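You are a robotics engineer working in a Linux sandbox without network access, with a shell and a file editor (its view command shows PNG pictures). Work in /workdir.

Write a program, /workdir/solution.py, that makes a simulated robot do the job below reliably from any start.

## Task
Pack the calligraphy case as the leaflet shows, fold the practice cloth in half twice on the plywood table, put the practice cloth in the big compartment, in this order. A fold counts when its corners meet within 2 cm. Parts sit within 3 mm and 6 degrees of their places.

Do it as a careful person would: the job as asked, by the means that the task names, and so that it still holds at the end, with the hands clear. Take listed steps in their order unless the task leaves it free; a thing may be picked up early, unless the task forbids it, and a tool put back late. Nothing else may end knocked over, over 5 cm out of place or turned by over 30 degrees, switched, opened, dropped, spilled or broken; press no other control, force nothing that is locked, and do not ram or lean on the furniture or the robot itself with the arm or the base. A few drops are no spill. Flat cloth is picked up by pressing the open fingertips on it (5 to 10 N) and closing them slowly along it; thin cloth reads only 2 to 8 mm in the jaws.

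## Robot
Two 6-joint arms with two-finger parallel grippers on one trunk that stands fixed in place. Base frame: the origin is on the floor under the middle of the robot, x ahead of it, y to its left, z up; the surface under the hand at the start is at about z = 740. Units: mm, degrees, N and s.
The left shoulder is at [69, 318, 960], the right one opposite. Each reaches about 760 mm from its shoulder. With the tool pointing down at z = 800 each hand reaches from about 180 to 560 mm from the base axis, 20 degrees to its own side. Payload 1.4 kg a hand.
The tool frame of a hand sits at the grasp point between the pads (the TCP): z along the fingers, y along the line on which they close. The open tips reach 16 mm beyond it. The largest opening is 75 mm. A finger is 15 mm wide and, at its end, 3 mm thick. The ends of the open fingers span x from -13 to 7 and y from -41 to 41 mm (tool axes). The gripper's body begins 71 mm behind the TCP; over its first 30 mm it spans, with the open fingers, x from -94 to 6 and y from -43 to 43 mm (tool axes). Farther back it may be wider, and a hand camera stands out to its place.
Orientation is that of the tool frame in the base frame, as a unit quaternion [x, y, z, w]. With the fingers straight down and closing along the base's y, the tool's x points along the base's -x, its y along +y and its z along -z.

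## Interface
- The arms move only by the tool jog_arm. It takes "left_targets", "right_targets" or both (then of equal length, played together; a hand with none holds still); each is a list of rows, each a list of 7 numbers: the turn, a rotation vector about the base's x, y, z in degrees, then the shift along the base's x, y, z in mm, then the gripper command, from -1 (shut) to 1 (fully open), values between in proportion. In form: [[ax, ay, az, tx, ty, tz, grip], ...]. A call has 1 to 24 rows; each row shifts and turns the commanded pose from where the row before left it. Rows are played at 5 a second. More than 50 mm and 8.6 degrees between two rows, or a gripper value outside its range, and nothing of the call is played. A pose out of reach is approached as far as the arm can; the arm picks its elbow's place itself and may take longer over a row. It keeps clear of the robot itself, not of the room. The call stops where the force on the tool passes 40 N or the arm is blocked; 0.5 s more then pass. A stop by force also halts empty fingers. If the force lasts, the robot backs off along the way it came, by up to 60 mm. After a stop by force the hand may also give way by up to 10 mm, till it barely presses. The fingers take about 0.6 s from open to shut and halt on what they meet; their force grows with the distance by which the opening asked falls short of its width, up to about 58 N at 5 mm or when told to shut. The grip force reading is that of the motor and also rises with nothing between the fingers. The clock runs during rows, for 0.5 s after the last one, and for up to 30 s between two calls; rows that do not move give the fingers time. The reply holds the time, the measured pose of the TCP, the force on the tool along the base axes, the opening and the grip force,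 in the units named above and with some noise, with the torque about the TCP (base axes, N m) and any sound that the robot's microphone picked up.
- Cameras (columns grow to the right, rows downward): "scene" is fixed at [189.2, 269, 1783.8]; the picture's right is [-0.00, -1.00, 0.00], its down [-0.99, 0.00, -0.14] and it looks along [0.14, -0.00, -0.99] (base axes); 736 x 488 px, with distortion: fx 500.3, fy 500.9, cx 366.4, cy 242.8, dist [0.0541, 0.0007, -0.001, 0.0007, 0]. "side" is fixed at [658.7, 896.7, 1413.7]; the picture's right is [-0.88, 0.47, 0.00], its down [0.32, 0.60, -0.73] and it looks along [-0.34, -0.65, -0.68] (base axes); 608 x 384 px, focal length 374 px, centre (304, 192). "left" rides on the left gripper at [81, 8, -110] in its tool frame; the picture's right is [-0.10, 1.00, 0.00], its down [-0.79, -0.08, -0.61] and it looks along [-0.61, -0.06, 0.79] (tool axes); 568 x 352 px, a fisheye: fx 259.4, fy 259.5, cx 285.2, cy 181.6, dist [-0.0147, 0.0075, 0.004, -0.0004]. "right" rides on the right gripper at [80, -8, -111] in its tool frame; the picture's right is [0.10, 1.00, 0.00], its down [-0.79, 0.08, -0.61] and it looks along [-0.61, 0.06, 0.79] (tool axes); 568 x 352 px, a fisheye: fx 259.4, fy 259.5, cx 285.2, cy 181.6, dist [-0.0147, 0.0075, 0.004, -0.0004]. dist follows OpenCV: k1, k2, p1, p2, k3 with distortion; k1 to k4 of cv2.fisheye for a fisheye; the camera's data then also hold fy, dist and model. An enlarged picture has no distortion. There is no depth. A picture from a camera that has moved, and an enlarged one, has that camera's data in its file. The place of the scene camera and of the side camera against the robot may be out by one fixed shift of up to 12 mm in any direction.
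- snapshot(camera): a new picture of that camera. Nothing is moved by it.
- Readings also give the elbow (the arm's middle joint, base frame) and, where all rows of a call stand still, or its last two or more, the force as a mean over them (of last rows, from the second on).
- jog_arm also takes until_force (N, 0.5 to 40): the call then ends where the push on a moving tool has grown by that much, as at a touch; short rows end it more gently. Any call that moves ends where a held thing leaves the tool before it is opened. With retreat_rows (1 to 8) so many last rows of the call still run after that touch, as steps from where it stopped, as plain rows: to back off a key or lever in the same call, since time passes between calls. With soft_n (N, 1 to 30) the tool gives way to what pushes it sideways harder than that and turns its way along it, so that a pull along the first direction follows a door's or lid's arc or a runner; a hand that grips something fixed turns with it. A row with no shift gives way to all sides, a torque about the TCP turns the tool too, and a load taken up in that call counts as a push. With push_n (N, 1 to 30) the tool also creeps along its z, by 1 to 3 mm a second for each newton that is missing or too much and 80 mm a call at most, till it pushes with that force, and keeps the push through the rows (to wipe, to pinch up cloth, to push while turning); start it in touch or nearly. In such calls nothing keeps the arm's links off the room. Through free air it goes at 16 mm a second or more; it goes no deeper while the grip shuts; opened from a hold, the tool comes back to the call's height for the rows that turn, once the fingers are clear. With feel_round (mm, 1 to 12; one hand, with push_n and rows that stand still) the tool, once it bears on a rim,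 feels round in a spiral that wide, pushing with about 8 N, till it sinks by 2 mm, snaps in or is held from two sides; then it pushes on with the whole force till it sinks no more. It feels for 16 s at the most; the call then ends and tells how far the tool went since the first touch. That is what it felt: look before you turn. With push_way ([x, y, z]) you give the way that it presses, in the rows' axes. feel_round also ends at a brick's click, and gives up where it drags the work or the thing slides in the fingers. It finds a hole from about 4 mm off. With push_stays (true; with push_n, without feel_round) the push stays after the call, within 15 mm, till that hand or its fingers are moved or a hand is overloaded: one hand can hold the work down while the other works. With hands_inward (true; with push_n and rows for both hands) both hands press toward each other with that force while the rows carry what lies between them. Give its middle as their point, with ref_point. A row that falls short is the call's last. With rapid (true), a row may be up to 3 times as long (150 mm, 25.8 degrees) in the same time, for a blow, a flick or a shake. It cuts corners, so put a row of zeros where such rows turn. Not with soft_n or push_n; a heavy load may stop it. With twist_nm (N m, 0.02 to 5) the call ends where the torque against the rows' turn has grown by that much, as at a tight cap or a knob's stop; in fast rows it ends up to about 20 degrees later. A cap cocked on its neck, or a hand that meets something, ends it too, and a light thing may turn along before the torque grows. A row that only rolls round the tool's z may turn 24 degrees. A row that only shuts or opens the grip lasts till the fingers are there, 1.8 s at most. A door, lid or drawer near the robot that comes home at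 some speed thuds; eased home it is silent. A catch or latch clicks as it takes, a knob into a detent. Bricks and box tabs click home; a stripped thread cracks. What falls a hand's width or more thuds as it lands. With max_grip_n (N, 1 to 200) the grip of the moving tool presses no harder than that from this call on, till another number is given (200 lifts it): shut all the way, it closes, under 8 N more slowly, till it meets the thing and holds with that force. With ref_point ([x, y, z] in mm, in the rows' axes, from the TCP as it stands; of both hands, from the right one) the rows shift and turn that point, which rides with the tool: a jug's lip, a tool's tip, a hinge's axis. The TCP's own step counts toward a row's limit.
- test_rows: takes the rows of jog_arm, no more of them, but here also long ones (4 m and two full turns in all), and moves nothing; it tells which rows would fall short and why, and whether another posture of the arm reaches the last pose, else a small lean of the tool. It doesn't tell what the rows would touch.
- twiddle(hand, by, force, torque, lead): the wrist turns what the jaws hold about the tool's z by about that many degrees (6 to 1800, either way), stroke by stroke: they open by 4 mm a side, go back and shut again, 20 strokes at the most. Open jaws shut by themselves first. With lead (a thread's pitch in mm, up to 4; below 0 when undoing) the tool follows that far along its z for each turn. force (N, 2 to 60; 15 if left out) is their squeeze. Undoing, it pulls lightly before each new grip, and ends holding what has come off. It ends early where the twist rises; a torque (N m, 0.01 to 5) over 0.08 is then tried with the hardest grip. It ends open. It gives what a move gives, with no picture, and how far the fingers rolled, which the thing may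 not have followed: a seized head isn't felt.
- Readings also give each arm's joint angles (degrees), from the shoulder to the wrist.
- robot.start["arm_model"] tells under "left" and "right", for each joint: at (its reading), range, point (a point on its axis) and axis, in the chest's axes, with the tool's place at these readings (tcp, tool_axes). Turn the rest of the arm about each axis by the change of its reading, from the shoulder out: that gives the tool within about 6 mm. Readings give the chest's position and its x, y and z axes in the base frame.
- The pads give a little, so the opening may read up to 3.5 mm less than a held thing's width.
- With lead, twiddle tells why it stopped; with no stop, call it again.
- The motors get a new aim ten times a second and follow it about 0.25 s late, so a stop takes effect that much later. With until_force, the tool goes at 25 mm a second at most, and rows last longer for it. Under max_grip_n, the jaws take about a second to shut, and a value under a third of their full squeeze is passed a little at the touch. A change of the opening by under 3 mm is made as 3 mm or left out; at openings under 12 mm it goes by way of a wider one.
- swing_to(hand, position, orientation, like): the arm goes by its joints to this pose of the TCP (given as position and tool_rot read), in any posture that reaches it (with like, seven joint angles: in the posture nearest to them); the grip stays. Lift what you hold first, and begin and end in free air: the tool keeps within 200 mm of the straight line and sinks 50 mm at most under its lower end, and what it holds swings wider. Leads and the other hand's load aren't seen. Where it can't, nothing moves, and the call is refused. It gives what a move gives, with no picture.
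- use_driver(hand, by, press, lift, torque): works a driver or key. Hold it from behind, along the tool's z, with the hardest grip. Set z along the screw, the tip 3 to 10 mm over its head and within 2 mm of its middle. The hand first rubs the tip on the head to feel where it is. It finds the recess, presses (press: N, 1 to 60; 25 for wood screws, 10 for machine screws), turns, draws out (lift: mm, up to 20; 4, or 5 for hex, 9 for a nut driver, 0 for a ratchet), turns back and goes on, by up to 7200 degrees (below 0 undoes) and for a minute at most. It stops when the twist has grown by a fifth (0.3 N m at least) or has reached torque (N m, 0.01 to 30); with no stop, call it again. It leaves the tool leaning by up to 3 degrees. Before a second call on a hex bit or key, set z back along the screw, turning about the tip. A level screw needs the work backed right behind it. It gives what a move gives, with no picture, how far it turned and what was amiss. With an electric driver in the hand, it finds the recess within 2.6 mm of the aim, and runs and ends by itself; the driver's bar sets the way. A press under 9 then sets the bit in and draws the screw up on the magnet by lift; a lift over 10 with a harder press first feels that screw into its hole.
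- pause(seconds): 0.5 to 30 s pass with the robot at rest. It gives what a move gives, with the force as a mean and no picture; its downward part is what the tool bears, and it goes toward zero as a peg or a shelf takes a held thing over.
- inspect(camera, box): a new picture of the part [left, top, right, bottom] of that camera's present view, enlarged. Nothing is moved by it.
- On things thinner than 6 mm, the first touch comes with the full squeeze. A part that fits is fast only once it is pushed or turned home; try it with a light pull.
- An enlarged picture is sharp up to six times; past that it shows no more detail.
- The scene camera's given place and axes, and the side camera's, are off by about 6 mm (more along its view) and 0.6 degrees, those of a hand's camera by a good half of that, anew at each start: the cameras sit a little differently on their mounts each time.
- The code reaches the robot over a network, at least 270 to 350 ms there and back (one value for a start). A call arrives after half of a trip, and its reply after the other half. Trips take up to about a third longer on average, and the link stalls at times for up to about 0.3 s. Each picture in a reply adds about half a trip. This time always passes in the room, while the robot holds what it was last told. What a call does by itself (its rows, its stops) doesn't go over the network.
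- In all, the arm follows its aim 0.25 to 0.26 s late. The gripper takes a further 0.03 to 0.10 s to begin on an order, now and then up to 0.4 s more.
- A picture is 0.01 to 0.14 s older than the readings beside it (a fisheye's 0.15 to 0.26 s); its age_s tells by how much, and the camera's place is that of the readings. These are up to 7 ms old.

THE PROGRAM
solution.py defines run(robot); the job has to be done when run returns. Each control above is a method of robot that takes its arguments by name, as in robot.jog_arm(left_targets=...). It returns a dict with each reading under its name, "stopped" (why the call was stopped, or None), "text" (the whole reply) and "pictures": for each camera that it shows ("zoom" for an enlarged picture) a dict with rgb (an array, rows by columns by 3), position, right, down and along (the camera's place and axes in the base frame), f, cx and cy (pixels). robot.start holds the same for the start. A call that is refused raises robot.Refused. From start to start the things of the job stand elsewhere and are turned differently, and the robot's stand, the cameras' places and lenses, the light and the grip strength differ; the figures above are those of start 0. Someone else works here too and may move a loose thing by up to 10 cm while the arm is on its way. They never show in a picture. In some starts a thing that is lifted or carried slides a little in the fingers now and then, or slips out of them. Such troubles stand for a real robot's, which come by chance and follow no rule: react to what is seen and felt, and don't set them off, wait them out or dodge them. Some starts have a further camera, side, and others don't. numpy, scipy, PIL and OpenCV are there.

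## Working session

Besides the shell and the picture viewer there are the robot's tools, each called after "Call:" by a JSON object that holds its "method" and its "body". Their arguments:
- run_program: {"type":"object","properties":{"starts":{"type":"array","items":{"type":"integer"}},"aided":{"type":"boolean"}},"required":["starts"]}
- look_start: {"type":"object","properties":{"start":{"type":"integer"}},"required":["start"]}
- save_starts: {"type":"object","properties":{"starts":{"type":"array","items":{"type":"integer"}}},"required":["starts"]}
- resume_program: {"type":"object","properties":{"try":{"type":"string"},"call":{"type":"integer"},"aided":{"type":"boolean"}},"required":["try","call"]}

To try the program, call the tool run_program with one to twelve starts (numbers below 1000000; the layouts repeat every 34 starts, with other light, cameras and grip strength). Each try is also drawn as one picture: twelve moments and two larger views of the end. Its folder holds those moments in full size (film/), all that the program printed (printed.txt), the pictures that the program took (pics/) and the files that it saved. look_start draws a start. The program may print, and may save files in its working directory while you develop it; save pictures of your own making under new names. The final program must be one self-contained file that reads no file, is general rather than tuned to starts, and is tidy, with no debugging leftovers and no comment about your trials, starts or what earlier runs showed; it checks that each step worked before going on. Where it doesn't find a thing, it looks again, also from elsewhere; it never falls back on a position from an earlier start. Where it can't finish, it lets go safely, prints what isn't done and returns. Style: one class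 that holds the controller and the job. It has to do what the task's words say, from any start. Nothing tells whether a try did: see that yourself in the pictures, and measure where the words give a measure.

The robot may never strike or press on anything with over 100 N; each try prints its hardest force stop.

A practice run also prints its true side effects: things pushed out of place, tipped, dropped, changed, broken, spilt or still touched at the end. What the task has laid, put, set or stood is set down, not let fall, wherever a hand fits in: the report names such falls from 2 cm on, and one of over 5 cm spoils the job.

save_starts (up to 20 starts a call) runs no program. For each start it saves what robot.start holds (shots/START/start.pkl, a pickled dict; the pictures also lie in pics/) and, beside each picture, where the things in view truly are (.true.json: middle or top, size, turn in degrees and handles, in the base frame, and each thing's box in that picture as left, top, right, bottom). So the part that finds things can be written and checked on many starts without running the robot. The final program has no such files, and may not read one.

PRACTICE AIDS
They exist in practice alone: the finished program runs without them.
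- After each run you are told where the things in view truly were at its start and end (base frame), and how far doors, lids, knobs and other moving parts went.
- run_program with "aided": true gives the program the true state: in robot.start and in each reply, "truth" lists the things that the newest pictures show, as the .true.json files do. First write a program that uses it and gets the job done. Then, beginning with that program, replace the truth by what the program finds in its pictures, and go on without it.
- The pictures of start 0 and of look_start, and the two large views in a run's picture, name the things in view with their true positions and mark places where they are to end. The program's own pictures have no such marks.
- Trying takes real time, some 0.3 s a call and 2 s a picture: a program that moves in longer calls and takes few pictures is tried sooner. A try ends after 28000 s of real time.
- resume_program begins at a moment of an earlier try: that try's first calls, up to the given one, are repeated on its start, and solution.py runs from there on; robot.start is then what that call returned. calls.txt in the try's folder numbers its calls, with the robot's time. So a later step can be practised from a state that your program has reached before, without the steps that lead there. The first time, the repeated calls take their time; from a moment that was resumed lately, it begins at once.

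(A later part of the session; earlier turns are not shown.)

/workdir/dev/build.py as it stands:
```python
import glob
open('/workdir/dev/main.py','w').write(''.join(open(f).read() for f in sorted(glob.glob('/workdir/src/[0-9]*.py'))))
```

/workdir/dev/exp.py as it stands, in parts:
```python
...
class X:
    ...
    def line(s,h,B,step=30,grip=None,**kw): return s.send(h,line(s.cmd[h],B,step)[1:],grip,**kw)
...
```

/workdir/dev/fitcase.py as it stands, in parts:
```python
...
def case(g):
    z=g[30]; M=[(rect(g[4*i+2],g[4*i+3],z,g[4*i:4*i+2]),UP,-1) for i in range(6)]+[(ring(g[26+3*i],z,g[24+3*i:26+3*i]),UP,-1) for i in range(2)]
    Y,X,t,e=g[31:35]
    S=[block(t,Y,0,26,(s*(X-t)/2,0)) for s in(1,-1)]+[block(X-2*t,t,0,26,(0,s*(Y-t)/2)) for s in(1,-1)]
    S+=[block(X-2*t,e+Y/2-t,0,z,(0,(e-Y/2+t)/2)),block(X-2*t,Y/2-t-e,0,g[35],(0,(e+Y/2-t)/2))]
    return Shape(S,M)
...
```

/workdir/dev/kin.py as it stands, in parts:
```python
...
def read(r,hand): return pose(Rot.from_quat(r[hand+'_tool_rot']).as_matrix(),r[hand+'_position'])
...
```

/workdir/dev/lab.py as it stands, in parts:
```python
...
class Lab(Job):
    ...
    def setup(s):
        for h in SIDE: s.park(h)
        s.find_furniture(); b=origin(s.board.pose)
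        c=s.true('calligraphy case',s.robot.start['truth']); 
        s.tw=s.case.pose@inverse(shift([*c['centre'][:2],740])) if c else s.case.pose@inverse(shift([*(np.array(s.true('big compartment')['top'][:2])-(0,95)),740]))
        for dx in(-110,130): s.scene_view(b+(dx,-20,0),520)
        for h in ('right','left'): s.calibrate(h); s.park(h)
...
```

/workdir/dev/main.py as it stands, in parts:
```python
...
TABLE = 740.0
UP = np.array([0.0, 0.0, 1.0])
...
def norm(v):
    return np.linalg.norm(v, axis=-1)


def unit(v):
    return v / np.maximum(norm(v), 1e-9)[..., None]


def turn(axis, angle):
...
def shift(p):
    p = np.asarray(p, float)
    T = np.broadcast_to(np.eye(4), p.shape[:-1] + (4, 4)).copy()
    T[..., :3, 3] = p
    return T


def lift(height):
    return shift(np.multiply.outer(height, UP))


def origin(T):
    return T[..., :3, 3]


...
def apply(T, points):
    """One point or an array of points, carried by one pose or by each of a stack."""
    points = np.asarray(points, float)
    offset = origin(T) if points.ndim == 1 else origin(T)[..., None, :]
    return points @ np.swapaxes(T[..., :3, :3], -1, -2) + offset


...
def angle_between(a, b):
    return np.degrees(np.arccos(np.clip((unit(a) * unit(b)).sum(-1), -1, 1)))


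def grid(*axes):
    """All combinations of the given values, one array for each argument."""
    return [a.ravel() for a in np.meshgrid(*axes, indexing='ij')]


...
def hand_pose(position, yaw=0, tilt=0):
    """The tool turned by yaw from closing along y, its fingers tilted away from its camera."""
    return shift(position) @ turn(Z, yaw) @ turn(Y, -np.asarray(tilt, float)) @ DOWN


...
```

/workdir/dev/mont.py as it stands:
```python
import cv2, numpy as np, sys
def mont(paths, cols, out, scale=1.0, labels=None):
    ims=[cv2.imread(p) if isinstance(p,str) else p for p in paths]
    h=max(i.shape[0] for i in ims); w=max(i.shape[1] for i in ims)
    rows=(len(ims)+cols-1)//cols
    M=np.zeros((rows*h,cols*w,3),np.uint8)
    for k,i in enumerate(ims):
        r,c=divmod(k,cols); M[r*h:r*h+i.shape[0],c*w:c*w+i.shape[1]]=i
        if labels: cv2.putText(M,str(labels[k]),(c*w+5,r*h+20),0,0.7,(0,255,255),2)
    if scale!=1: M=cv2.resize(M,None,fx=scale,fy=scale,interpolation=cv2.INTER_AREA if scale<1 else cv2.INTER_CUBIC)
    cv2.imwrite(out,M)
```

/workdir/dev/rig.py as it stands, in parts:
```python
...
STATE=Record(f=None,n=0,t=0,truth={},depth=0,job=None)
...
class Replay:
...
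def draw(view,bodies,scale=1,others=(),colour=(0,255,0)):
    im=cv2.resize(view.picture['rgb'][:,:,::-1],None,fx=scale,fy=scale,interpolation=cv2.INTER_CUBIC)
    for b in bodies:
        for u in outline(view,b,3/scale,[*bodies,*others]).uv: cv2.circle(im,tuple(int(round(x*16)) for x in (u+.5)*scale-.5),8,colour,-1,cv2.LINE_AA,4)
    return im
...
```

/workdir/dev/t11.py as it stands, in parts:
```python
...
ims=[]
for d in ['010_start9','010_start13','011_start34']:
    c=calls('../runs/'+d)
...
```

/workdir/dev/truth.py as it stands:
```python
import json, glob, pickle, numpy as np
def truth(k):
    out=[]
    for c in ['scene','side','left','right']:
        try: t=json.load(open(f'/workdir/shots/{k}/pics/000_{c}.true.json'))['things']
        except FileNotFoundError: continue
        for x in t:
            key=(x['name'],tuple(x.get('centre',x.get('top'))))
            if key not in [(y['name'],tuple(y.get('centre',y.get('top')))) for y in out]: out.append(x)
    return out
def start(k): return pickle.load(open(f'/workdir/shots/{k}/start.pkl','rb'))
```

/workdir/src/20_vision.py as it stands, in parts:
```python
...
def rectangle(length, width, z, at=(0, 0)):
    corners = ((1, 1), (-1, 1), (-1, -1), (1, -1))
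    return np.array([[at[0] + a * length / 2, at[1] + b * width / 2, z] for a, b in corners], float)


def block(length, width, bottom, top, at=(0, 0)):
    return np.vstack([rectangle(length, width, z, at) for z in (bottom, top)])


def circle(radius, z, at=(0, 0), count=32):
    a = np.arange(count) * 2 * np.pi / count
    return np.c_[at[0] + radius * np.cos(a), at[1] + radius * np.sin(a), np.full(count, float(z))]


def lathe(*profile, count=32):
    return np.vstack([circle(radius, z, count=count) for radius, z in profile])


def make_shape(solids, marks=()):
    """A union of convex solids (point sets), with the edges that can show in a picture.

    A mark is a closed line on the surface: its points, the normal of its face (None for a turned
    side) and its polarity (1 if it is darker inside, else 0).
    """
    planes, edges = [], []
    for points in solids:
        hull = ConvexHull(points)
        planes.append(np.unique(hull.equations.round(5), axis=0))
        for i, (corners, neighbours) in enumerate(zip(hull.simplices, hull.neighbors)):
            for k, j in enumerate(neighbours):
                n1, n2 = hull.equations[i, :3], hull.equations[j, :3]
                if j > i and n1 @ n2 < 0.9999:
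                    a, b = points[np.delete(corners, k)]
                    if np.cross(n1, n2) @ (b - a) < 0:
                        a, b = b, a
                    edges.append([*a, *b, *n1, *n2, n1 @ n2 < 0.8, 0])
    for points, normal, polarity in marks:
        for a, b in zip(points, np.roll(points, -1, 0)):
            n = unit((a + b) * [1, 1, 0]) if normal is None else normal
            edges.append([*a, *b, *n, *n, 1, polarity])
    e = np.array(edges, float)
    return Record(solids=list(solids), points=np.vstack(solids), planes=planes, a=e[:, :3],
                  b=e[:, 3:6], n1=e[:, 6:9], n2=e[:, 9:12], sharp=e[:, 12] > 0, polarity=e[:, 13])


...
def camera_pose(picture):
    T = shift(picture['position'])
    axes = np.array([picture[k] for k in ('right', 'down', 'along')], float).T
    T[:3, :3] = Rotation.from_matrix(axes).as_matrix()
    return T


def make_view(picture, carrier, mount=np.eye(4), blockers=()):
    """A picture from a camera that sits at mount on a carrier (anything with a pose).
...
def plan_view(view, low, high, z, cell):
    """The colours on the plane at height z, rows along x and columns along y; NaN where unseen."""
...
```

View /workdir/view/a.png

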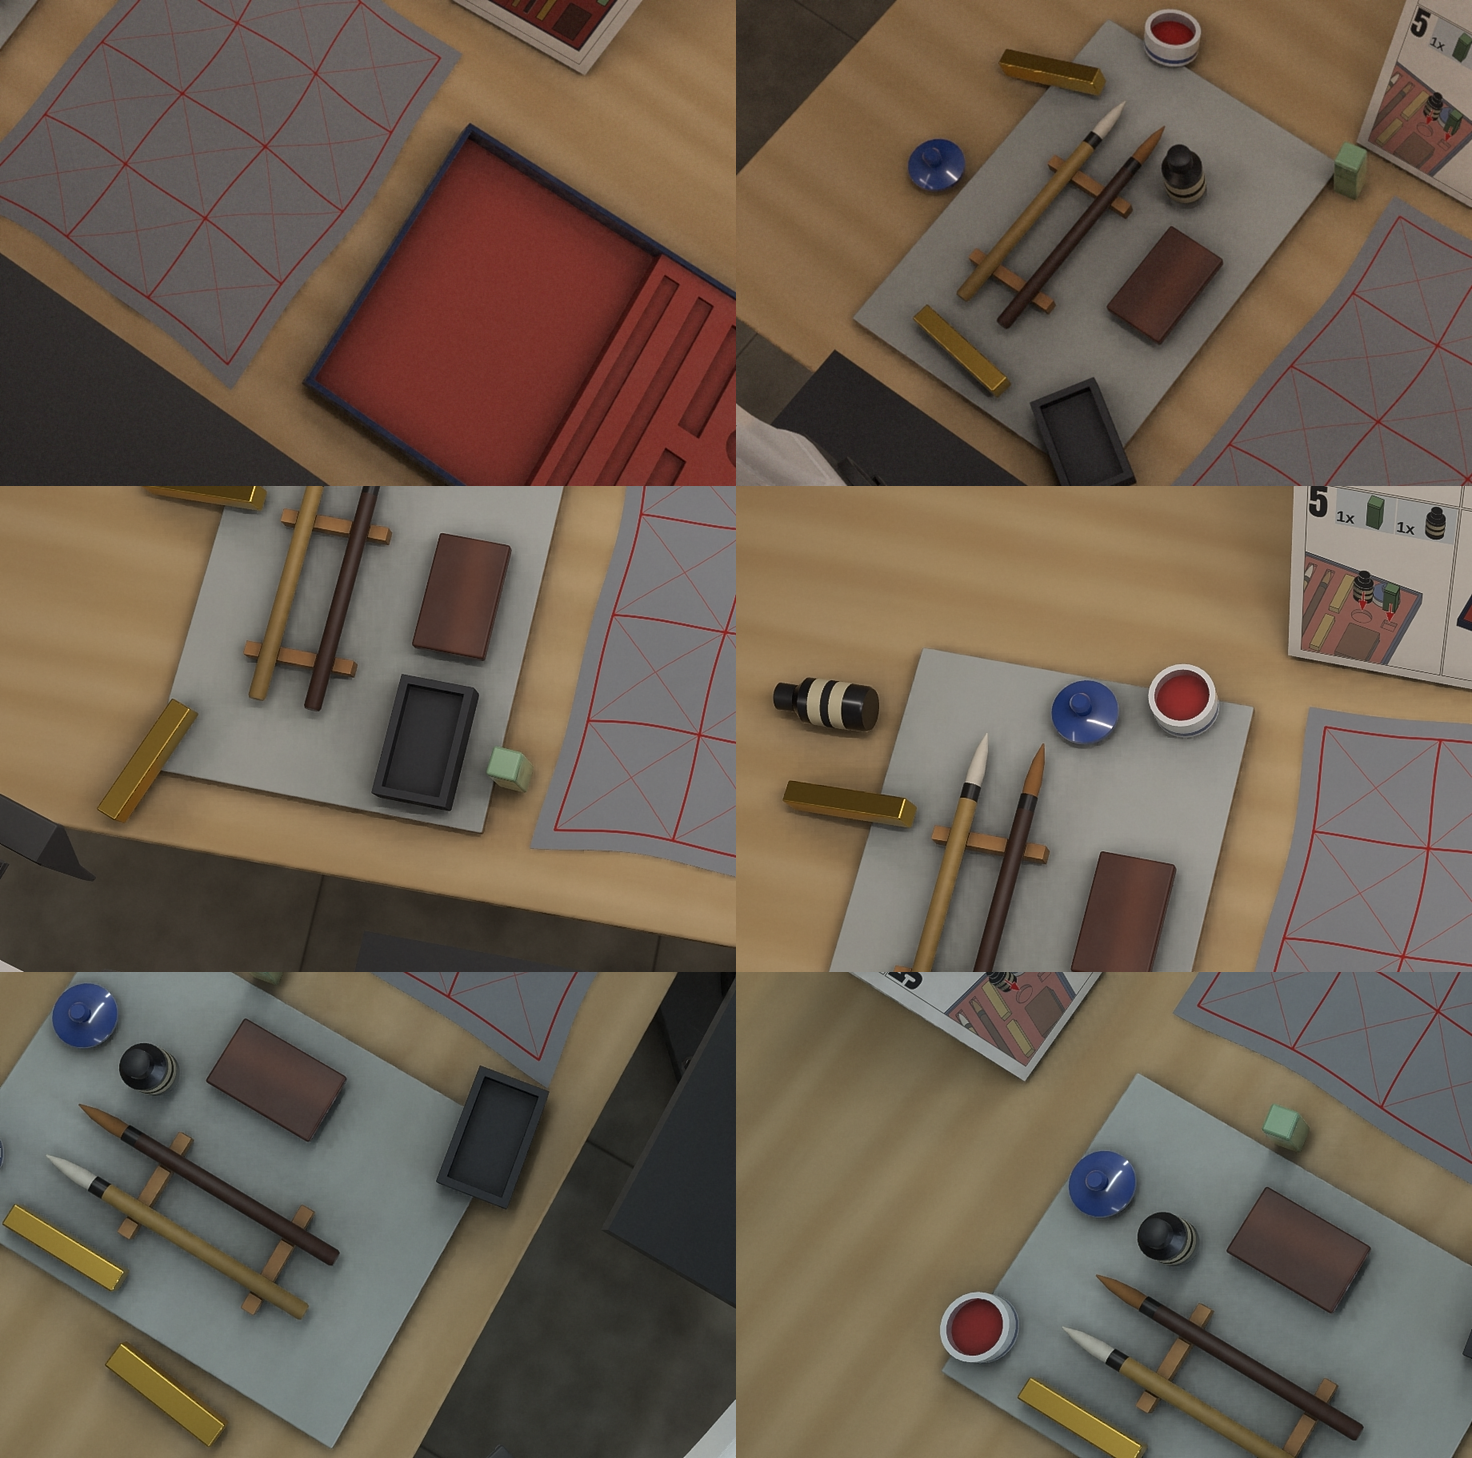

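```bash
cd /workdir/dev && cat > t12.py <<'EOF'
from truth import *
import collections
np.set_printoptions(precision=1,suppress=True,linewidth=200)
names=collections.Counter()
for k in range(34):
    t=truth(k); d={x['name']:x for x in t}
    for x in t: names[x['name']]+=1
    b=d.get('calligraphy parts board'); 
    L=[x for x in t if 'leaf' in x['name'] or 'instr' in x['name']]
    if b and L and k<12: print(k,[(np.array(x['centre'])-b['centre'],x['size'],x['yaw'],x.get('tilt')) for x in L])
print(names)
for k in (0,8,3):
  print([x for x in truth(k) if 'weight' in x['name']])
EOF
python t12.py
cat > t13.py <<'EOF'
from rig import *
from mont import mont
D=[x for s in(15,31) for x in pickle.load(open(f'../runs/005_start{s}/survey.pkl','rb'))]
print([(c,n,p['rgb'].shape,round(p['f'])) for c,n,p,_ in D][:30])
ims=[p['rgb'][:,:,::-1] for c,n,p,_ in D if 'weight' in n or 'brush' in n]
print(len(ims)); mont(ims[:12],4,'../view/a.png',0.5)
EOF
python t13.py
```

```text
6 [(array([ 311., -385.,  123.]), [420.0, 193.0, 265.0], -83.0, 0)]
7 [(array([ 259., -440.,  123.]), [420.0, 193.0, 265.0], -100.0, 0)]
9 [(array([ 295., -323.,  123.]), [420.0, 193.0, 265.0], -88.0, 0)]
11 [(array([ 309., -274.,  123.]), [420.0, 193.0, 265.0], -84.0, 0)]
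Counter({'brass paperweight': 68, 'beige writing brush': 34, 'brown writing brush': 34, 'ink stone': 34, 'black ink bottle': 34, 'stone seal': 34, 'seal paste pot': 34, 'ink stone cover': 34, 'paste pot cover': 34, 'practice cloth': 34, 'plywood table': 34, 'big compartment': 34, 'calligraphy case': 34, 'calligraphy parts board': 34, 'calligraphy leaflet': 12})
[{'name': 'brass paperweight', 'centre': [363.0, 670.0, 748.0], 'size': [16.0, 90.0, 18.0], 'yaw': 84.0, 'tilt': 90, 'foot_top_z': [740.0, 756.0], 'box': [170, 208, 188, 252]}, {'name': 'brass paperweight', 'centre': [473.0, 623.0, 758.0], 'size': [16.0, 90.0, 18.0], 'yaw': -90.0, 'tilt': 0, 'foot_top_z': [749.0, 767.0], 'box': [196, 155, 209, 199]}]
[{'name': 'brass paperweight', 'centre': [309.0, 628.0, 749.0], 'size': [16.0, 90.0, 18.0], 'yaw': -150.0, 'tilt': 0, 'foot_top_z': [740.0, 758.0], 'box': [151, 176, 200, 190]}, {'name': 'brass paperweight', 'centre': [468.0, 607.0, 748.0], 'size': [16.0, 90.0, 18.0], 'yaw': 84.0, 'tilt': 90, 'foot_top_z': [740.0, 756.0], 'box': [205, 98, 238, 140]}]
[{'name': 'brass paperweight', 'centre': [498.0, 610.0, 749.0], 'size': [16.0, 90.0, 18.0], 'yaw': -85.0, 'tilt': 0, 'foot_top_z': [740.0, 758.0], 'box': [341, 77, 375, 102]}, {'name': 'brass paperweight', 'centre': [529.0, 567.0, 758.0], 'size': [16.0, 90.0, 18.0], 'yaw': -81.0, 'tilt': 0, 'foot_top_z': [749.0, 767.0], 'box': [361, 83, 393, 110]}]
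[('scene', 'full', (488, 736, 3), 605), ('scene', 'beige writing brush', (486, 736, 3), 3642), ('scene', 'brass paperweight', (486, 736, 3), 3649), ('scene', 'brown writing brush', (486, 736, 3), 3638), ('scene', 'brass paperweight', (486, 736, 3), 3599), ('scene', 'ink stone', (486, 736, 3), 3635), ('scene', 'black ink bottle', (486, 736, 3), 3603), ('scene', 'stone seal', (486, 736, 3), 3652), ('scene', 'seal paste pot', (486, 736, 3), 3613), ('scene', 'ink stone cover', (486, 736, 3), 3638), ('scene', 'paste pot cover', (486, 736, 3), 3649), ('scene', 'practice cloth', (486, 736, 3), 1513), ('side', 'full', (384, 608, 3), 413), ('side', 'beige writing brush', (384, 608, 3), 2476), ('side', 'brass paperweight', (384, 608, 3), 2476), ('side', 'brown writing brush', (384, 608, 3), 2476), ('side', 'brass paperweight', (384, 608, 3), 2476), ('side', 'ink stone', (384, 608, 3), 2476), ('side', 'black ink bottle', (384, 608, 3), 2476), ('side', 'stone seal', (384, 608, 3), 2460), ('side', 'seal paste pot', (384, 608, 3), 2460), ('side', 'ink stone cover', (384, 608, 3), 2460), ('side', 'paste pot cover', (384, 608, 3), 2460), ('side', 'practice cloth', (384, 608, 3), 1029), ('scene', 'full', (488, 736, 3), 525), ('scene', 'beige writing brush', (486, 736, 3), 3128), ('scene', 'brass paperweight', (486, 736, 3), 3157), ('scene', 'brown writing brush', (486, 736, 3), 3125), ('scene', 'brass paperweight', (486, 736, 3), 3162), ('scene', 'ink stone', (486, 736, 3), 3156)]
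16
```

View /workdir/view/a.png

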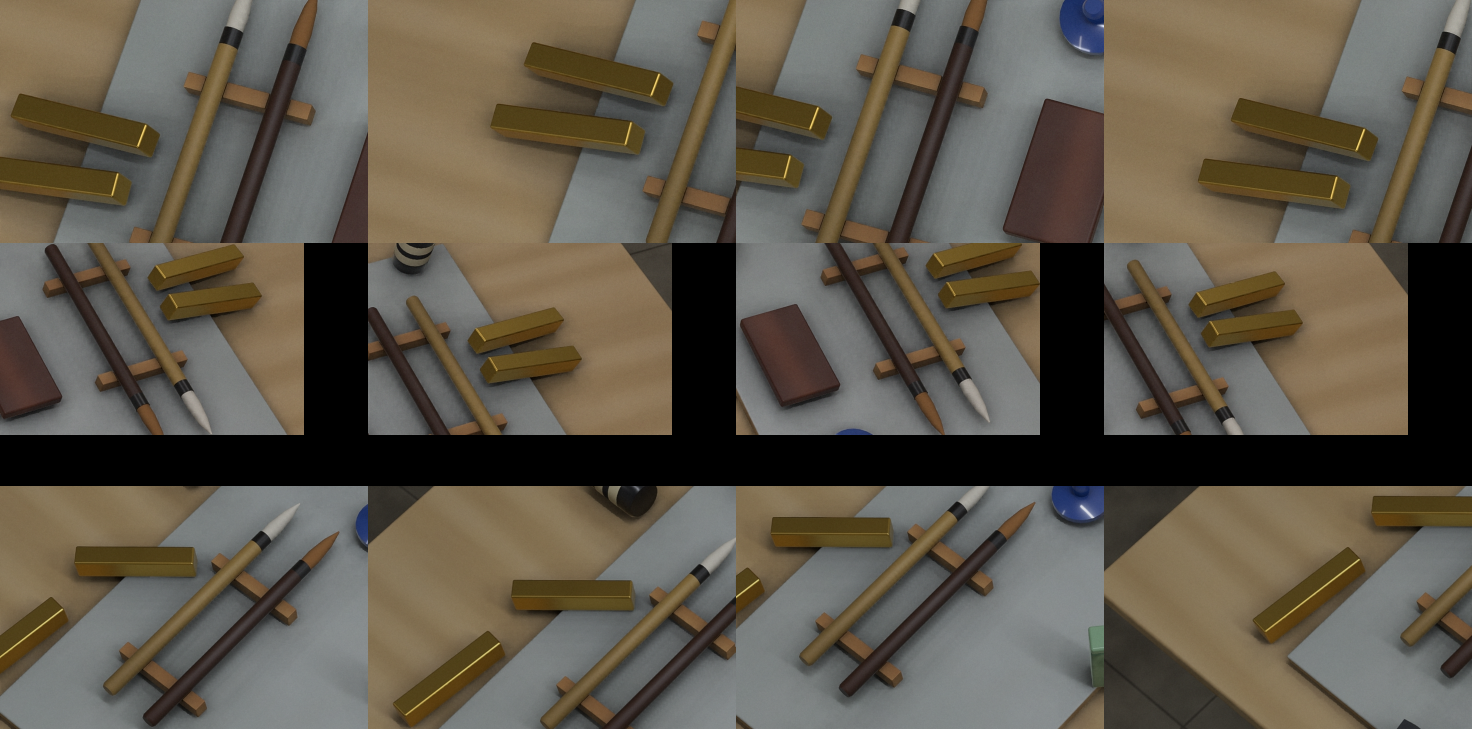

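```bash
cd /workdir/dev && cat > t14.py <<'EOF'
from rig import *
from mont import mont
from truth import truth,start
ims=[]
for k in range(34):
    t={x['name']:x for x in truth(k)}
    if 'calligraphy leaflet' not in t: continue
    L=t['calligraphy leaflet']; s=start(k); print(k,np.array(L['centre'])-t['calligraphy case']['centre'],L['yaw'],L.get('foot_top_z'))
    for c in ('scene','side'):
        if c in s['pictures'] and len(ims)<6:
            v=make_view(s['pictures'][c],Record(pose=camera_pose(s['pictures'][c])))
            T=shift([*L['centre'][:2],740])@turn(Z,L['yaw']+90)
            sh=make_shape([np.array([[-96,y,0] for y in(-210,210)]+[[96,y,0] for y in(-210,210)]+[[35,y,265] for y in(-210,210)],float)])
            ims.append(draw(v,[Record(shape=sh,pose=T)]))
mont(ims,3,'../view/a.png',0.7)
EOF
python t14.py
```

```text
6 [326. 280. 120.] -83.0 [740.0, 1005.0]
7 [274. 225. 120.] -100.0 [740.0, 1005.0]
9 [310. 342. 120.] -88.0 [740.0, 1005.0]
11 [324. 391. 120.] -84.0 [740.0, 1005.0]
17 [300. 283. 120.] -94.0 [740.0, 1005.0]
18 [310. 246. 120.] -73.0 [740.0, 1005.0]
19 [307. 210. 120.] -83.0 [740.0, 1005.0]
20 [283. 288. 120.] -97.0 [740.0, 1005.0]
22 [323. 217. 120.] -98.0 [740.0, 1005.0]
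23 [331. 310. 120.] -95.0 [740.0, 1005.0]
25 [317. 257. 120.] -93.0 [740.0, 1005.0]
28 [310. 226. 120.] -86.0 [740.0, 1005.0]
```

View /workdir/view/a.png

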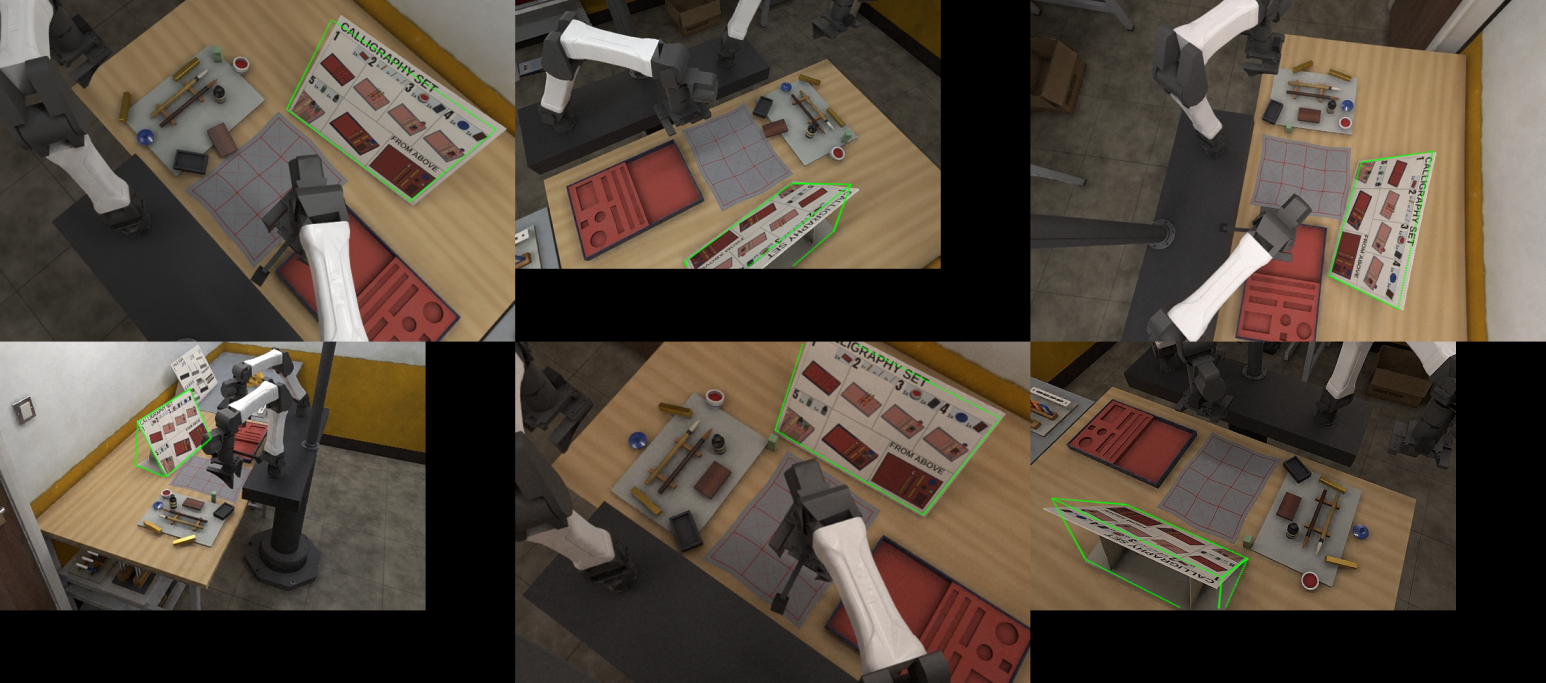

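```bash
cd /workdir/dev && cat > data.py <<'EOF'
"""replay the set-up of a run and keep its views"""
from rig import *
import lab
def load(d):
    r=Replay('/workdir/runs/'+d); j=lab.Lab(r); j.views=[]
    sv,hv=j.scene_view,j.hand_view
    def a(*x,**k): v=sv(*x,**k); j.views.append(('scene',v)); return v
    def b(h): v=hv(h); j.views.append((h,v)); return v
    j.scene_view,j.hand_view=a,b
    f=STATE.f; STATE.f=open(os.devnull,'w')
    try: j.setup()
    except Done as e: print('done early',e.args)
    STATE.f=f
    return j
EOF
cat > t15.py <<'EOF'
from data import *
from mont import mont
ims=[]
for d in ('011_start0','011_start34'):
    j=load(d); v=j.views[3][1]; w=j.views[4][1]; b=origin(j.board.pose)
    for z in (24,):
        for vv in (w,v):
            im=np.nan_to_num(plan_view(vv,b[:2]+(-120,-30),b[:2]+(120,95),740+z,1/6)).astype(np.uint8)[:,:,::-1].transpose(1,0,2).copy()
            for x in range(-120,121,10):
                cv2.line(im,((x+120)*6,0),((x+120)*6,14),(0,0,255),1); cv2.putText(im,str(x),((x+120)*6-10,28),0,0.4,(0,0,255),1)
            for y in range(-30,95,10):
                cv2.line(im,(0,(y+30)*6),(14,(y+30)*6),(0,0,255),1); cv2.putText(im,str(y),(16,(y+30)*6+4),0,0.4,(0,0,255),1)
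            ims.append(im)
    print(origin(j.overhead.pose)-b)
mont([ims[0],ims[3]],1,'../view/a.png',1.0)
EOF
python t15.py
```

```text
[-223.11 -255.79 1029.73]
[-190.58  -59.91 1022.78]
```

View /workdir/view/a.png

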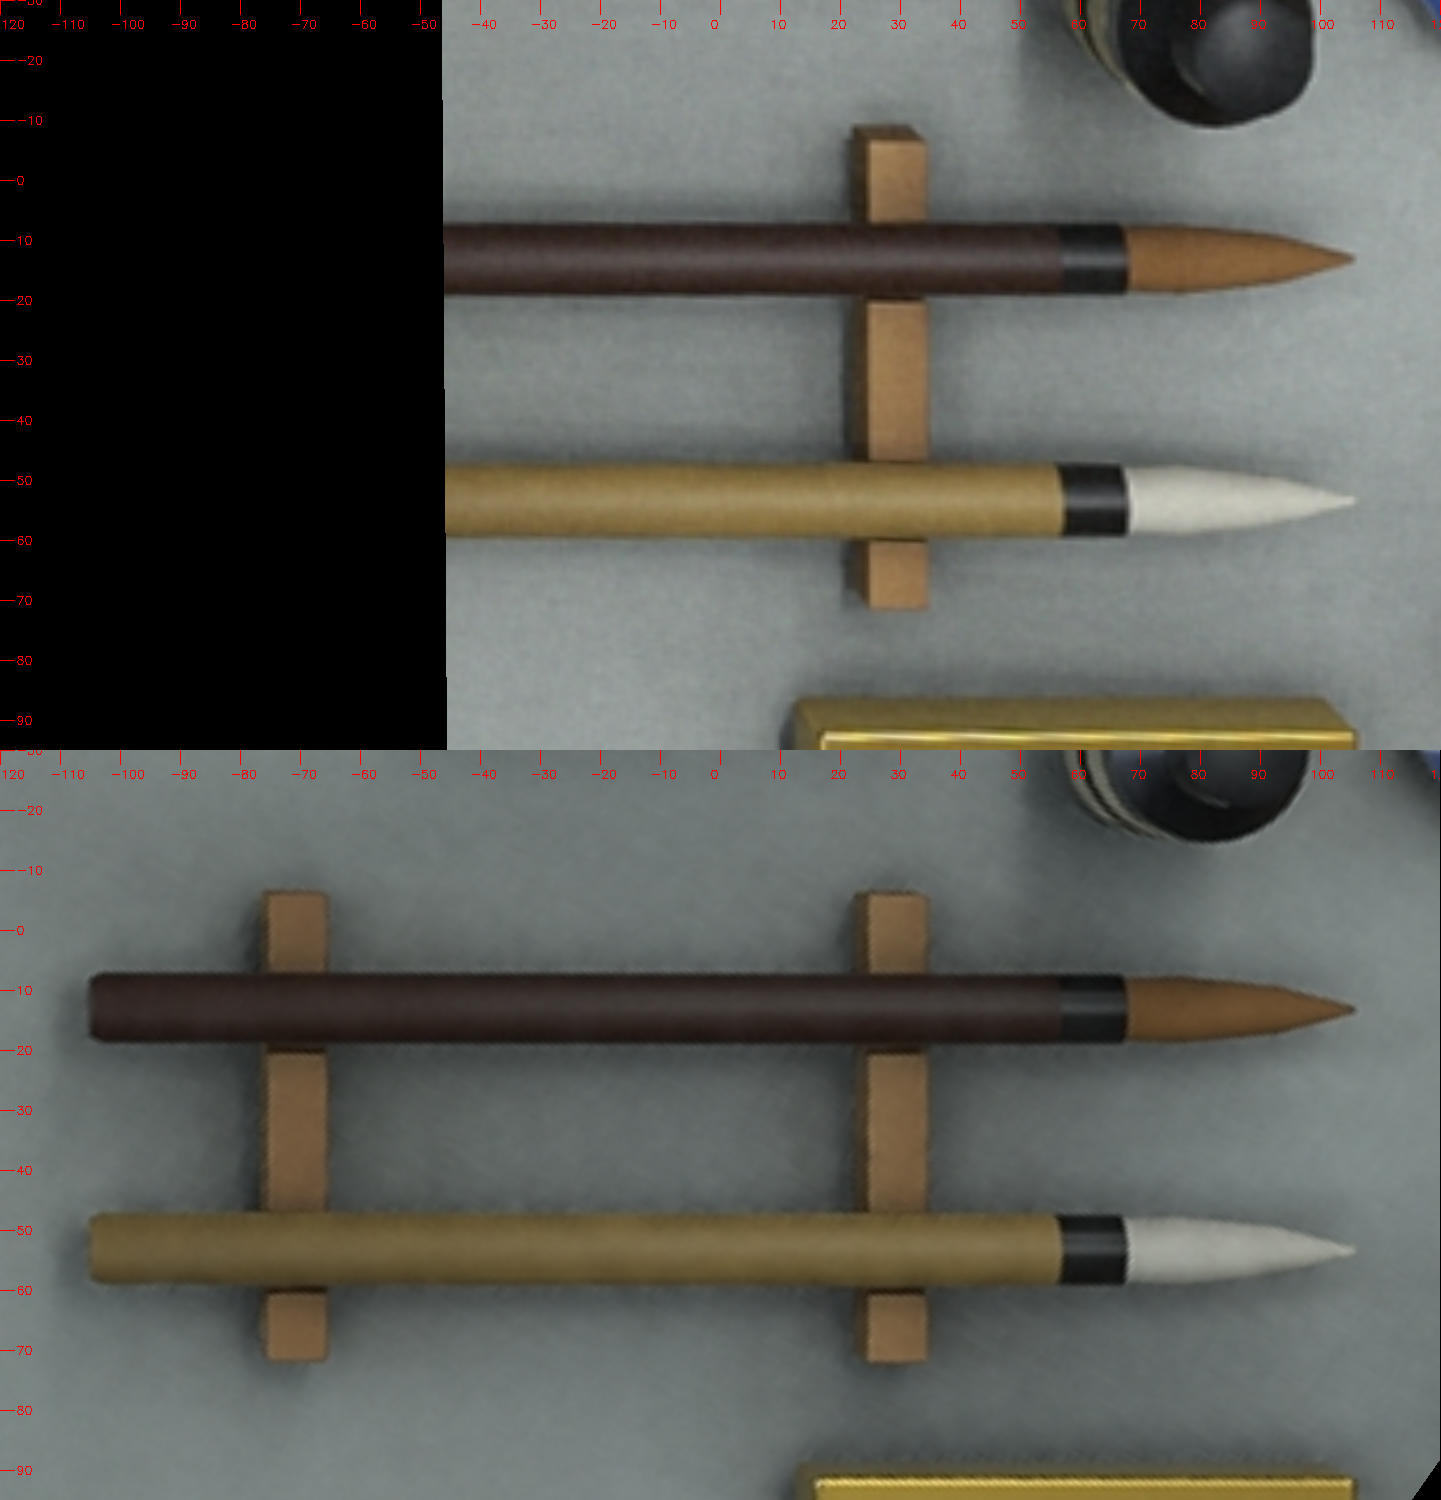

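```bash
cd /workdir && cat > src/30_things.py <<'EOF'
# ------------------------------------------------------------------------------------------ things

INSERT = 22.0
FLOOR = 4.0
BOARD_TOP = 9.0
COMPARTMENT = np.array([0.0, 95.0, FLOOR])
FINGER = ((16, -5.9, 5.3, 0, 3), (-9.3, -26.8, 6.3, 0.34, 6.4), (-45.5, -56.8, 6.3, 2.5, 21.3),
          (-71, -94, 6.3, 3.5, 22))


def case_shape():
    """The case, from the middle of its underside, with the big compartment toward +y."""
    walls = [block(4.5, 375, 0, 26, (s * 122.4, 0)) for s in (1, -1)]
    walls += [block(240.3, 4.5, 0, 26, (0, s * 185.25)) for s in (1, -1)]
    inside = [block(240.3, 190, 0, INSERT, (0, -88)), block(240.3, 176, 0, FLOOR, (0, 95))]
    pockets = [rectangle(213.3, 14, INSERT, (0, y)) for y in (-9, -39)]
    pockets += [rectangle(92, 18, INSERT, (x, -73)) for x in (56, -56)]
    pockets += [rectangle(87, 54, INSERT, (-64, -136)), rectangle(22, 22, INSERT, (24, -164)),
                circle(24, INSERT, (86, -138)), circle(17, INSERT, (24, -117))]
    return make_shape(walls + inside, [(rim, UP, 1) for rim in pockets])


def finger_solids(gap, grown=0.0):
    """The two fingers in tool axes, from their cross sections: z, x from, x to, y from, y to."""
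    return [np.array([[x, side * (gap / 2 + y), z + grown]
                      for z, x0, x1, y0, y1 in pair
                      for x in (x0 - grown, x1 + grown) for y in (y0 - grown, y1 + grown)])
            for pair in zip(FINGER, FINGER[1:]) for side in (1, -1)]


def finger_outline(gap):
    """The fingers' ends as dark silhouettes, without the seams between their sections."""
    shape = make_shape(finger_solids(gap))
    low, high = np.sort([shape.a[:, 2], shape.b[:, 2]], 0)
    kept = (low > -50) & ((high > low) | (low > 0))
    for key in ('a', 'b', 'n1', 'n2'):
        setattr(shape, key, getattr(shape, key)[kept])
    shape.sharp, shape.polarity = np.zeros(kept.sum(), bool), np.ones(kept.sum())
    return shape


def gripper_blocker(gap):
    return make_shape(finger_solids(gap, 1.5) + [block(120, 130, -120, -60, (-44, 0))])


def hand_points(gap):
    """Points on the hand in tool axes, and how far each is to stay above things."""
    points = []
    for z in (16, 10, 2, -9, -21, -33, -45, -58):
        x0, x1, y0, y1 = (np.interp(-z, -np.array(FINGER)[:, 0], c) for c in np.array(FINGER).T[1:])
        points += [(x, side * (gap / 2 + y), z) for side in (1, -1) for y in (y0, y1)
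                   for x in np.linspace(x0, x1, 2 + int((x1 - x0) / 16))]
    for axes in ((np.linspace(-94, 10, 5), np.linspace(-62, 62, 6), (-62, -120)),
                 ((69, 93), (-20, 0, 20), (-96, -122)), ((-80, -10), (-40, 40), (-190,))):
        points += list(zip(*grid(*axes)))
    points = np.array(points, float)
    return points, np.interp(-points[:, 2], (-16, 60), (0.5, 9))


def grasps(tips, width, spins=(0, 180), angles=np.arange(-30, 46, 7.5), frame=np.eye(4), cost=0.0):
    """Tool poses in a part's axes that close on it with the fingertips at one of the given points.

    The tool is spun about the frame's z from closing along its y, then tilted about the line on
    which it closes. From above, the tips' lower corner is at the point. With a wider range of
    angles the tips go a little beyond it.
    """
    tip, spin, angle = grid(np.arange(len(tips)), spins, angles)
    T = frame @ hand_pose(np.zeros(3), spin, angle)
    if np.ptp(angles) < 90:
        T = lift(5.6 * np.abs(T[:, 2, 0])) @ T @ lift(-16)
    else:
        T = T @ lift(-12)
    return [Record(pose=shift(tips[k]) @ pose, width=width, cost=cost + 2 * k)
            for k, pose in zip(tip, T)]


def make_part(name, solids, marks, colours, seats, holds, stances, symmetry, mass, base=None, drop=0):
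    """A part, described from the middle of its underside and used from its centre.

    It belongs at one of the seats, on its base part or else in the case. The stances are the ways
    in which it can rest, upright first. It repeats so many times in a turn about its z (0: round).
    It is let go drop above its seat.
    """
    height = np.vstack(solids)[:, 2].max()
    down = lift(-height / 2)
    shape = make_shape([apply(down, s) for s in solids], [(apply(down, p), n, 0) for p, n in marks])
    for hold in holds:
        hold.pose = down @ hold.pose
    return Record(name=name, shape=shape, colours=colours, grasps=holds, stances=stances, mass=mass,
                  symmetry=symmetry, base=base, drop=drop, height=height, pose=None, doubt=None,
                  seats=[shift(seat) @ lift(height / 2) for seat in seats])


def make_parts():
    """The parts in the order of the leaflet."""
    upright, on_side, on_end, over = np.eye(4), turn(X, 90), turn(Y, 90), turn(X, 180)
    around, all_round = np.arange(0, 360, 15), np.arange(-180, 180, 7.5)

    def at(*heights):
        return [(0, 0, z) for z in heights]

    def bands(radius, *heights):
        return [(circle(radius, z), None) for z in heights]

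    def brush(name, colours, y):
        along = lift(6) @ turn(Y, 90)
        solid = apply(along, lathe((6, -105), (6, 77), (4.2, 92), (0.6, 105), count=16))
        ferrule = [(apply(along, circle(6, x, count=16)), None) for x in (57, 67.5)]
        holds = grasps([(x, 0, 1.5) for x in (-8, -28, 12)], 12)
        return make_part(name, [solid], ferrule, colours, [(0.5, y, INSERT - 5)], holds, [upright],
                         1, 0.02, drop=4.5)

    def weight():
        holds = grasps([(0, 0, 3.5), (0, 0, 9), (-12, 0, 9), (12, 0, 9)], 16)
        ends = [(x, 0, 9) for x in (26, -26)]
        holds += grasps(ends, 16, angles=all_round, cost=12)
        holds += grasps(ends, 18, angles=all_round, frame=on_side, cost=12)
        return make_part('paperweight', [block(90, 16, 0, 18)], [], ['brass'],
                         [(x, -73, INSERT - 6.5) for x in (56, -56)], holds,
                         [upright, on_side, on_end], 2, 0.2)

    pot = make_part('paste pot', [lathe((23, 0), (23, 22))],
                    [(circle(18.9, 22), UP), *bands(23, 4.7, 8.75)], ['white', 'paste', 'blue'],
                    [(86, -138, INSERT - 10)], grasps(at(6, 12.5), 46, around), [upright], 0, 0.05)
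    stone = make_part('ink stone', [block(85, 52, 0, 22)], [(rectangle(73.5, 40.5, 22), UP)],
                      ['slate'], [(-64, -136, INSERT - 10)],
                      grasps([(0, 0, 6), (0, 0, 12.5), (-12, 0, 8), (12, 0, 8)], 52), [upright], 2, 0.2)
    pot_cover = make_part('pot cover', [lathe((17, 0), (17, 6.7)),
                                        lathe((23, 6.7), (23, 10.7), (6, 15.9)),
                                        lathe((6, 15.9), (7.25, 25.5), (5, 29))], [], ['blue'],
                          [(0, 0, 11 - 6.7)], grasps(at(17.5), 14.5, around), [upright], 0, 0.03, pot)
    stone_cover = make_part('stone cover', [block(85, 52, 8.5, 17), block(71, 38, 0, 8.5)], [],
                            ['rosewood'], [(0, 0, 11 - 8.5)],
                            grasps([(0, 0, 5), (0, 0, 9.5), (-12, 0, 6), (12, 0, 6)], 52),
                            [upright], 2, 0.05, stone)
    seal = make_part('seal', [block(20, 20, 0, 56)], [(rectangle(20, 20, 50.5), None)], ['jade'],
                     [(24, -164, INSERT - 10)],
                     grasps(at(34, 41), 20, (0, 90, 180, 270))
                     + grasps(at(40, 28, 16), 20, (0, 90, 180, 270), all_round, cost=10),
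                     [upright, on_end, over], 4, 0.06)
    bottle = make_part('ink bottle', [lathe((16, 0), (16, 45.7), (9, 52.8)), lathe((9.4, 52.8), (9.4, 66))],
                       bands(16, 13.9, 23.4, 29.2, 39), ['black', 'cream'], [(24, -117, INSERT - 10)],
                       grasps(at(30), 32, around) + grasps(at(54), 18.8, around, cost=4)
                       + grasps(at(36), 32, around[::2], all_round, cost=10),
                       [upright, on_end], 0, 0.06)
    return [brush('beige brush', ['bamboo', 'white', 'black'], -9),
            brush('brown brush', ['ebony', 'tuft', 'black'], -39),
            weight(), weight(), pot, stone, pot_cover, stone_cover, seal, bottle]


CASE = case_shape()
BOARD = make_shape([block(330, 240, 0, BOARD_TOP)])
RAILS = make_shape([block(10, length, BOARD_TOP, top, (x, y)) for x in (-70, 30)
                    for length, y, top in ((78, 33, 18), (12, 0, 21), (26, 33, 21), (12, 66, 21))])
LEAFLET = make_shape([np.array([(x, y, z) for x, z in ((-8, 0), (195, 0), (180, 265))
                                for y in (-225, 225)], float)])
TRUNK = make_shape([block(250, 850, 0, 895, (40, 0))])


EOF
python - <<'EOF'
import re
s=open('/workdir/src/20_vision.py').read()
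old=s[s.index("    for points, normal, polarity in marks:"):s.index("    e = np.array(edges, float)")]
new='''    for points, normal, polarity in marks:
        for a, b in zip(points, np.roll(points, -1, 0)):
            n = unit((a + b) / 2 - points.mean(0)) if normal is None else normal
            edges.append([*a, *b, *n, *n, 1, polarity])
'''
s=s.replace(old,new).replace("(None for a turned\n    side)","(None for a band\n    round the shape)")
open('/workdir/src/20_vision.py','w').write(s)
EOF
cat > src/35_ground.py <<'EOF'
# -------------------------------------------------------------------------------- the height field

CELL = 2.0
CORNER = np.array([0.0, -760.0])
CELLS = (460, 880)


def height_field(bodies):
    """The height of the table and of the bodies on it, rows along x and columns along y."""
    field = np.full(CELLS, TABLE, np.float32)
    for body in bodies:
        for solid in body.shape.solids:
            points = apply(body.pose, solid)
            planes = ConvexHull(points).equations
            low, high = (np.clip((p[:2] - CORNER) // CELL + 1, 0, CELLS).astype(int)
                         for p in (points.min(0), points.max(0)))
            i, j = grid(np.arange(low[0], high[0]), np.arange(low[1], high[1]))
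            upward = planes[:, 2] > -1e-6
            level = -((np.c_[i, j] * CELL + CORNER) @ planes[:, :2].T + planes[:, 3])
            level /= np.where(upward, np.maximum(planes[:, 2], 1e-6), planes[:, 2])
            top, bottom = level[:, upward].min(1), level[:, ~upward].max(1)
            field[i, j] = np.where(top > bottom, np.maximum(field[i, j], top), field[i, j])
    return field


def widened(field, by):
    size = 2 * round(by / CELL) + 1
    return cv2.dilate(field, cv2.getStructuringElement(cv2.MORPH_ELLIPSE, (size, size)))


def headroom(field, points):
    """How far the points are above the field."""
    cell = np.clip((points[..., :2] - CORNER) / CELL + 0.5, 0, np.subtract(CELLS, 1)).astype(int)
    return points[..., 2] - field[cell[..., 0], cell[..., 1]]


def skin(shape, most=400):
    """Points spread along a shape's edges."""
    lengths = norm(shape.b - shape.a)
    ends = np.cumsum(lengths)
    stations = np.linspace(0, ends[-1], most, endpoint=False)
    k = np.searchsorted(ends, stations)
    along = shape.b[k] + (shape.a - shape.b)[k] * ((ends[k] - stations) / lengths[k])[:, None]
    return np.vstack([shape.points[::1 + len(shape.points) // 64], along])


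def settled(part, pose, field):
    """The pose in which a part rests on the field, leaning from the given one where it must."""
    points = skin(part.shape) @ pose[:3, :3].T
    depth = -points[:, 2].min()
    points, lean = points[points[:, 2] < 14 - depth], np.zeros(2)
    level = np.ptp(headroom(field, points * [1.1, 1.1, 0] + origin(pose))) < 0.5
    for step, count in ((1, 0),) if level else ((5, 6), (1, 4)):
        a, b = grid(*(middle + step * np.arange(-count, count + 1) for middle in lean))
        leans = turn(X, a) @ turn(Y, b)
        rise = -headroom(field, apply(leans, points) + origin(pose)).min(1)
        k = (rise + depth * (1 - leans[:, 2, 2]) + 0.02 * np.hypot(a, b)).argmin()
        lean = np.array([a[k], b[k]])
    return lift(rise[k]) @ shift(origin(pose)) @ leans[k] @ shift(-origin(pose)) @ pose


EOF
python dev/build.py && cat > dev/t16.py <<'EOF'
from rig import *
from truth import truth,start
import time
t0=time.time(); P=make_parts(); print(time.time()-t0,[(p.name,len(p.grasps)) for p in P], len(hand_points(30)[0]))
NAME={'beige writing brush':0,'brown writing brush':1,'brass paperweight':2,'seal paste pot':4,'ink stone':5,'paste pot cover':6,'ink stone cover':7,'stone seal':8,'black ink bottle':9}
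for k in range(34):
    t=truth(k); b=[x for x in t if x['name']=='calligraphy parts board'][0]; B=shift([*b['centre'][:2],740])
    t0=time.time(); F=height_field([Record(shape=BOARD,pose=B),Record(shape=RAILS,pose=B)]); out=[]
    for x in t:
        if x['name'] in NAME:
            p=P[NAME[x['name']]]; T=shift(x['centre'])@turn(Z,x['yaw']+90)
            if x['tilt']>60: 
                T=T@p.stances[1]
            S=settled(p,T,F); tilt=angle_between(S[:3,2],UP); dz=S[2,3]-x['centre'][2]
            if abs(tilt-x['tilt'])>2.5 or abs(dz)>1.2: out.append((p.name,x['tilt'],round(tilt),round(dz,1),(np.array(x['centre'])-b['centre']).astype(int).tolist()))
    if out: print(k,round(time.time()-t0,2),out)
EOF
cd dev && python t16.py
```

```text
0.15320539474487305 [('beige brush', 66), ('brown brush', 66), ('paperweight', 472), ('paperweight', 472), ('paste pot', 528), ('ink stone', 88), ('pot cover', 264), ('stone cover', 88), ('seal', 664), ('ink bottle', 1104)] 208Traceback (most recent call last):
  File "/workdir/dev/t16.py", line 13, in <module>
    T=T@p.stances[1]
        ~~~~~~~~~^^^
IndexError: list index out of range
```

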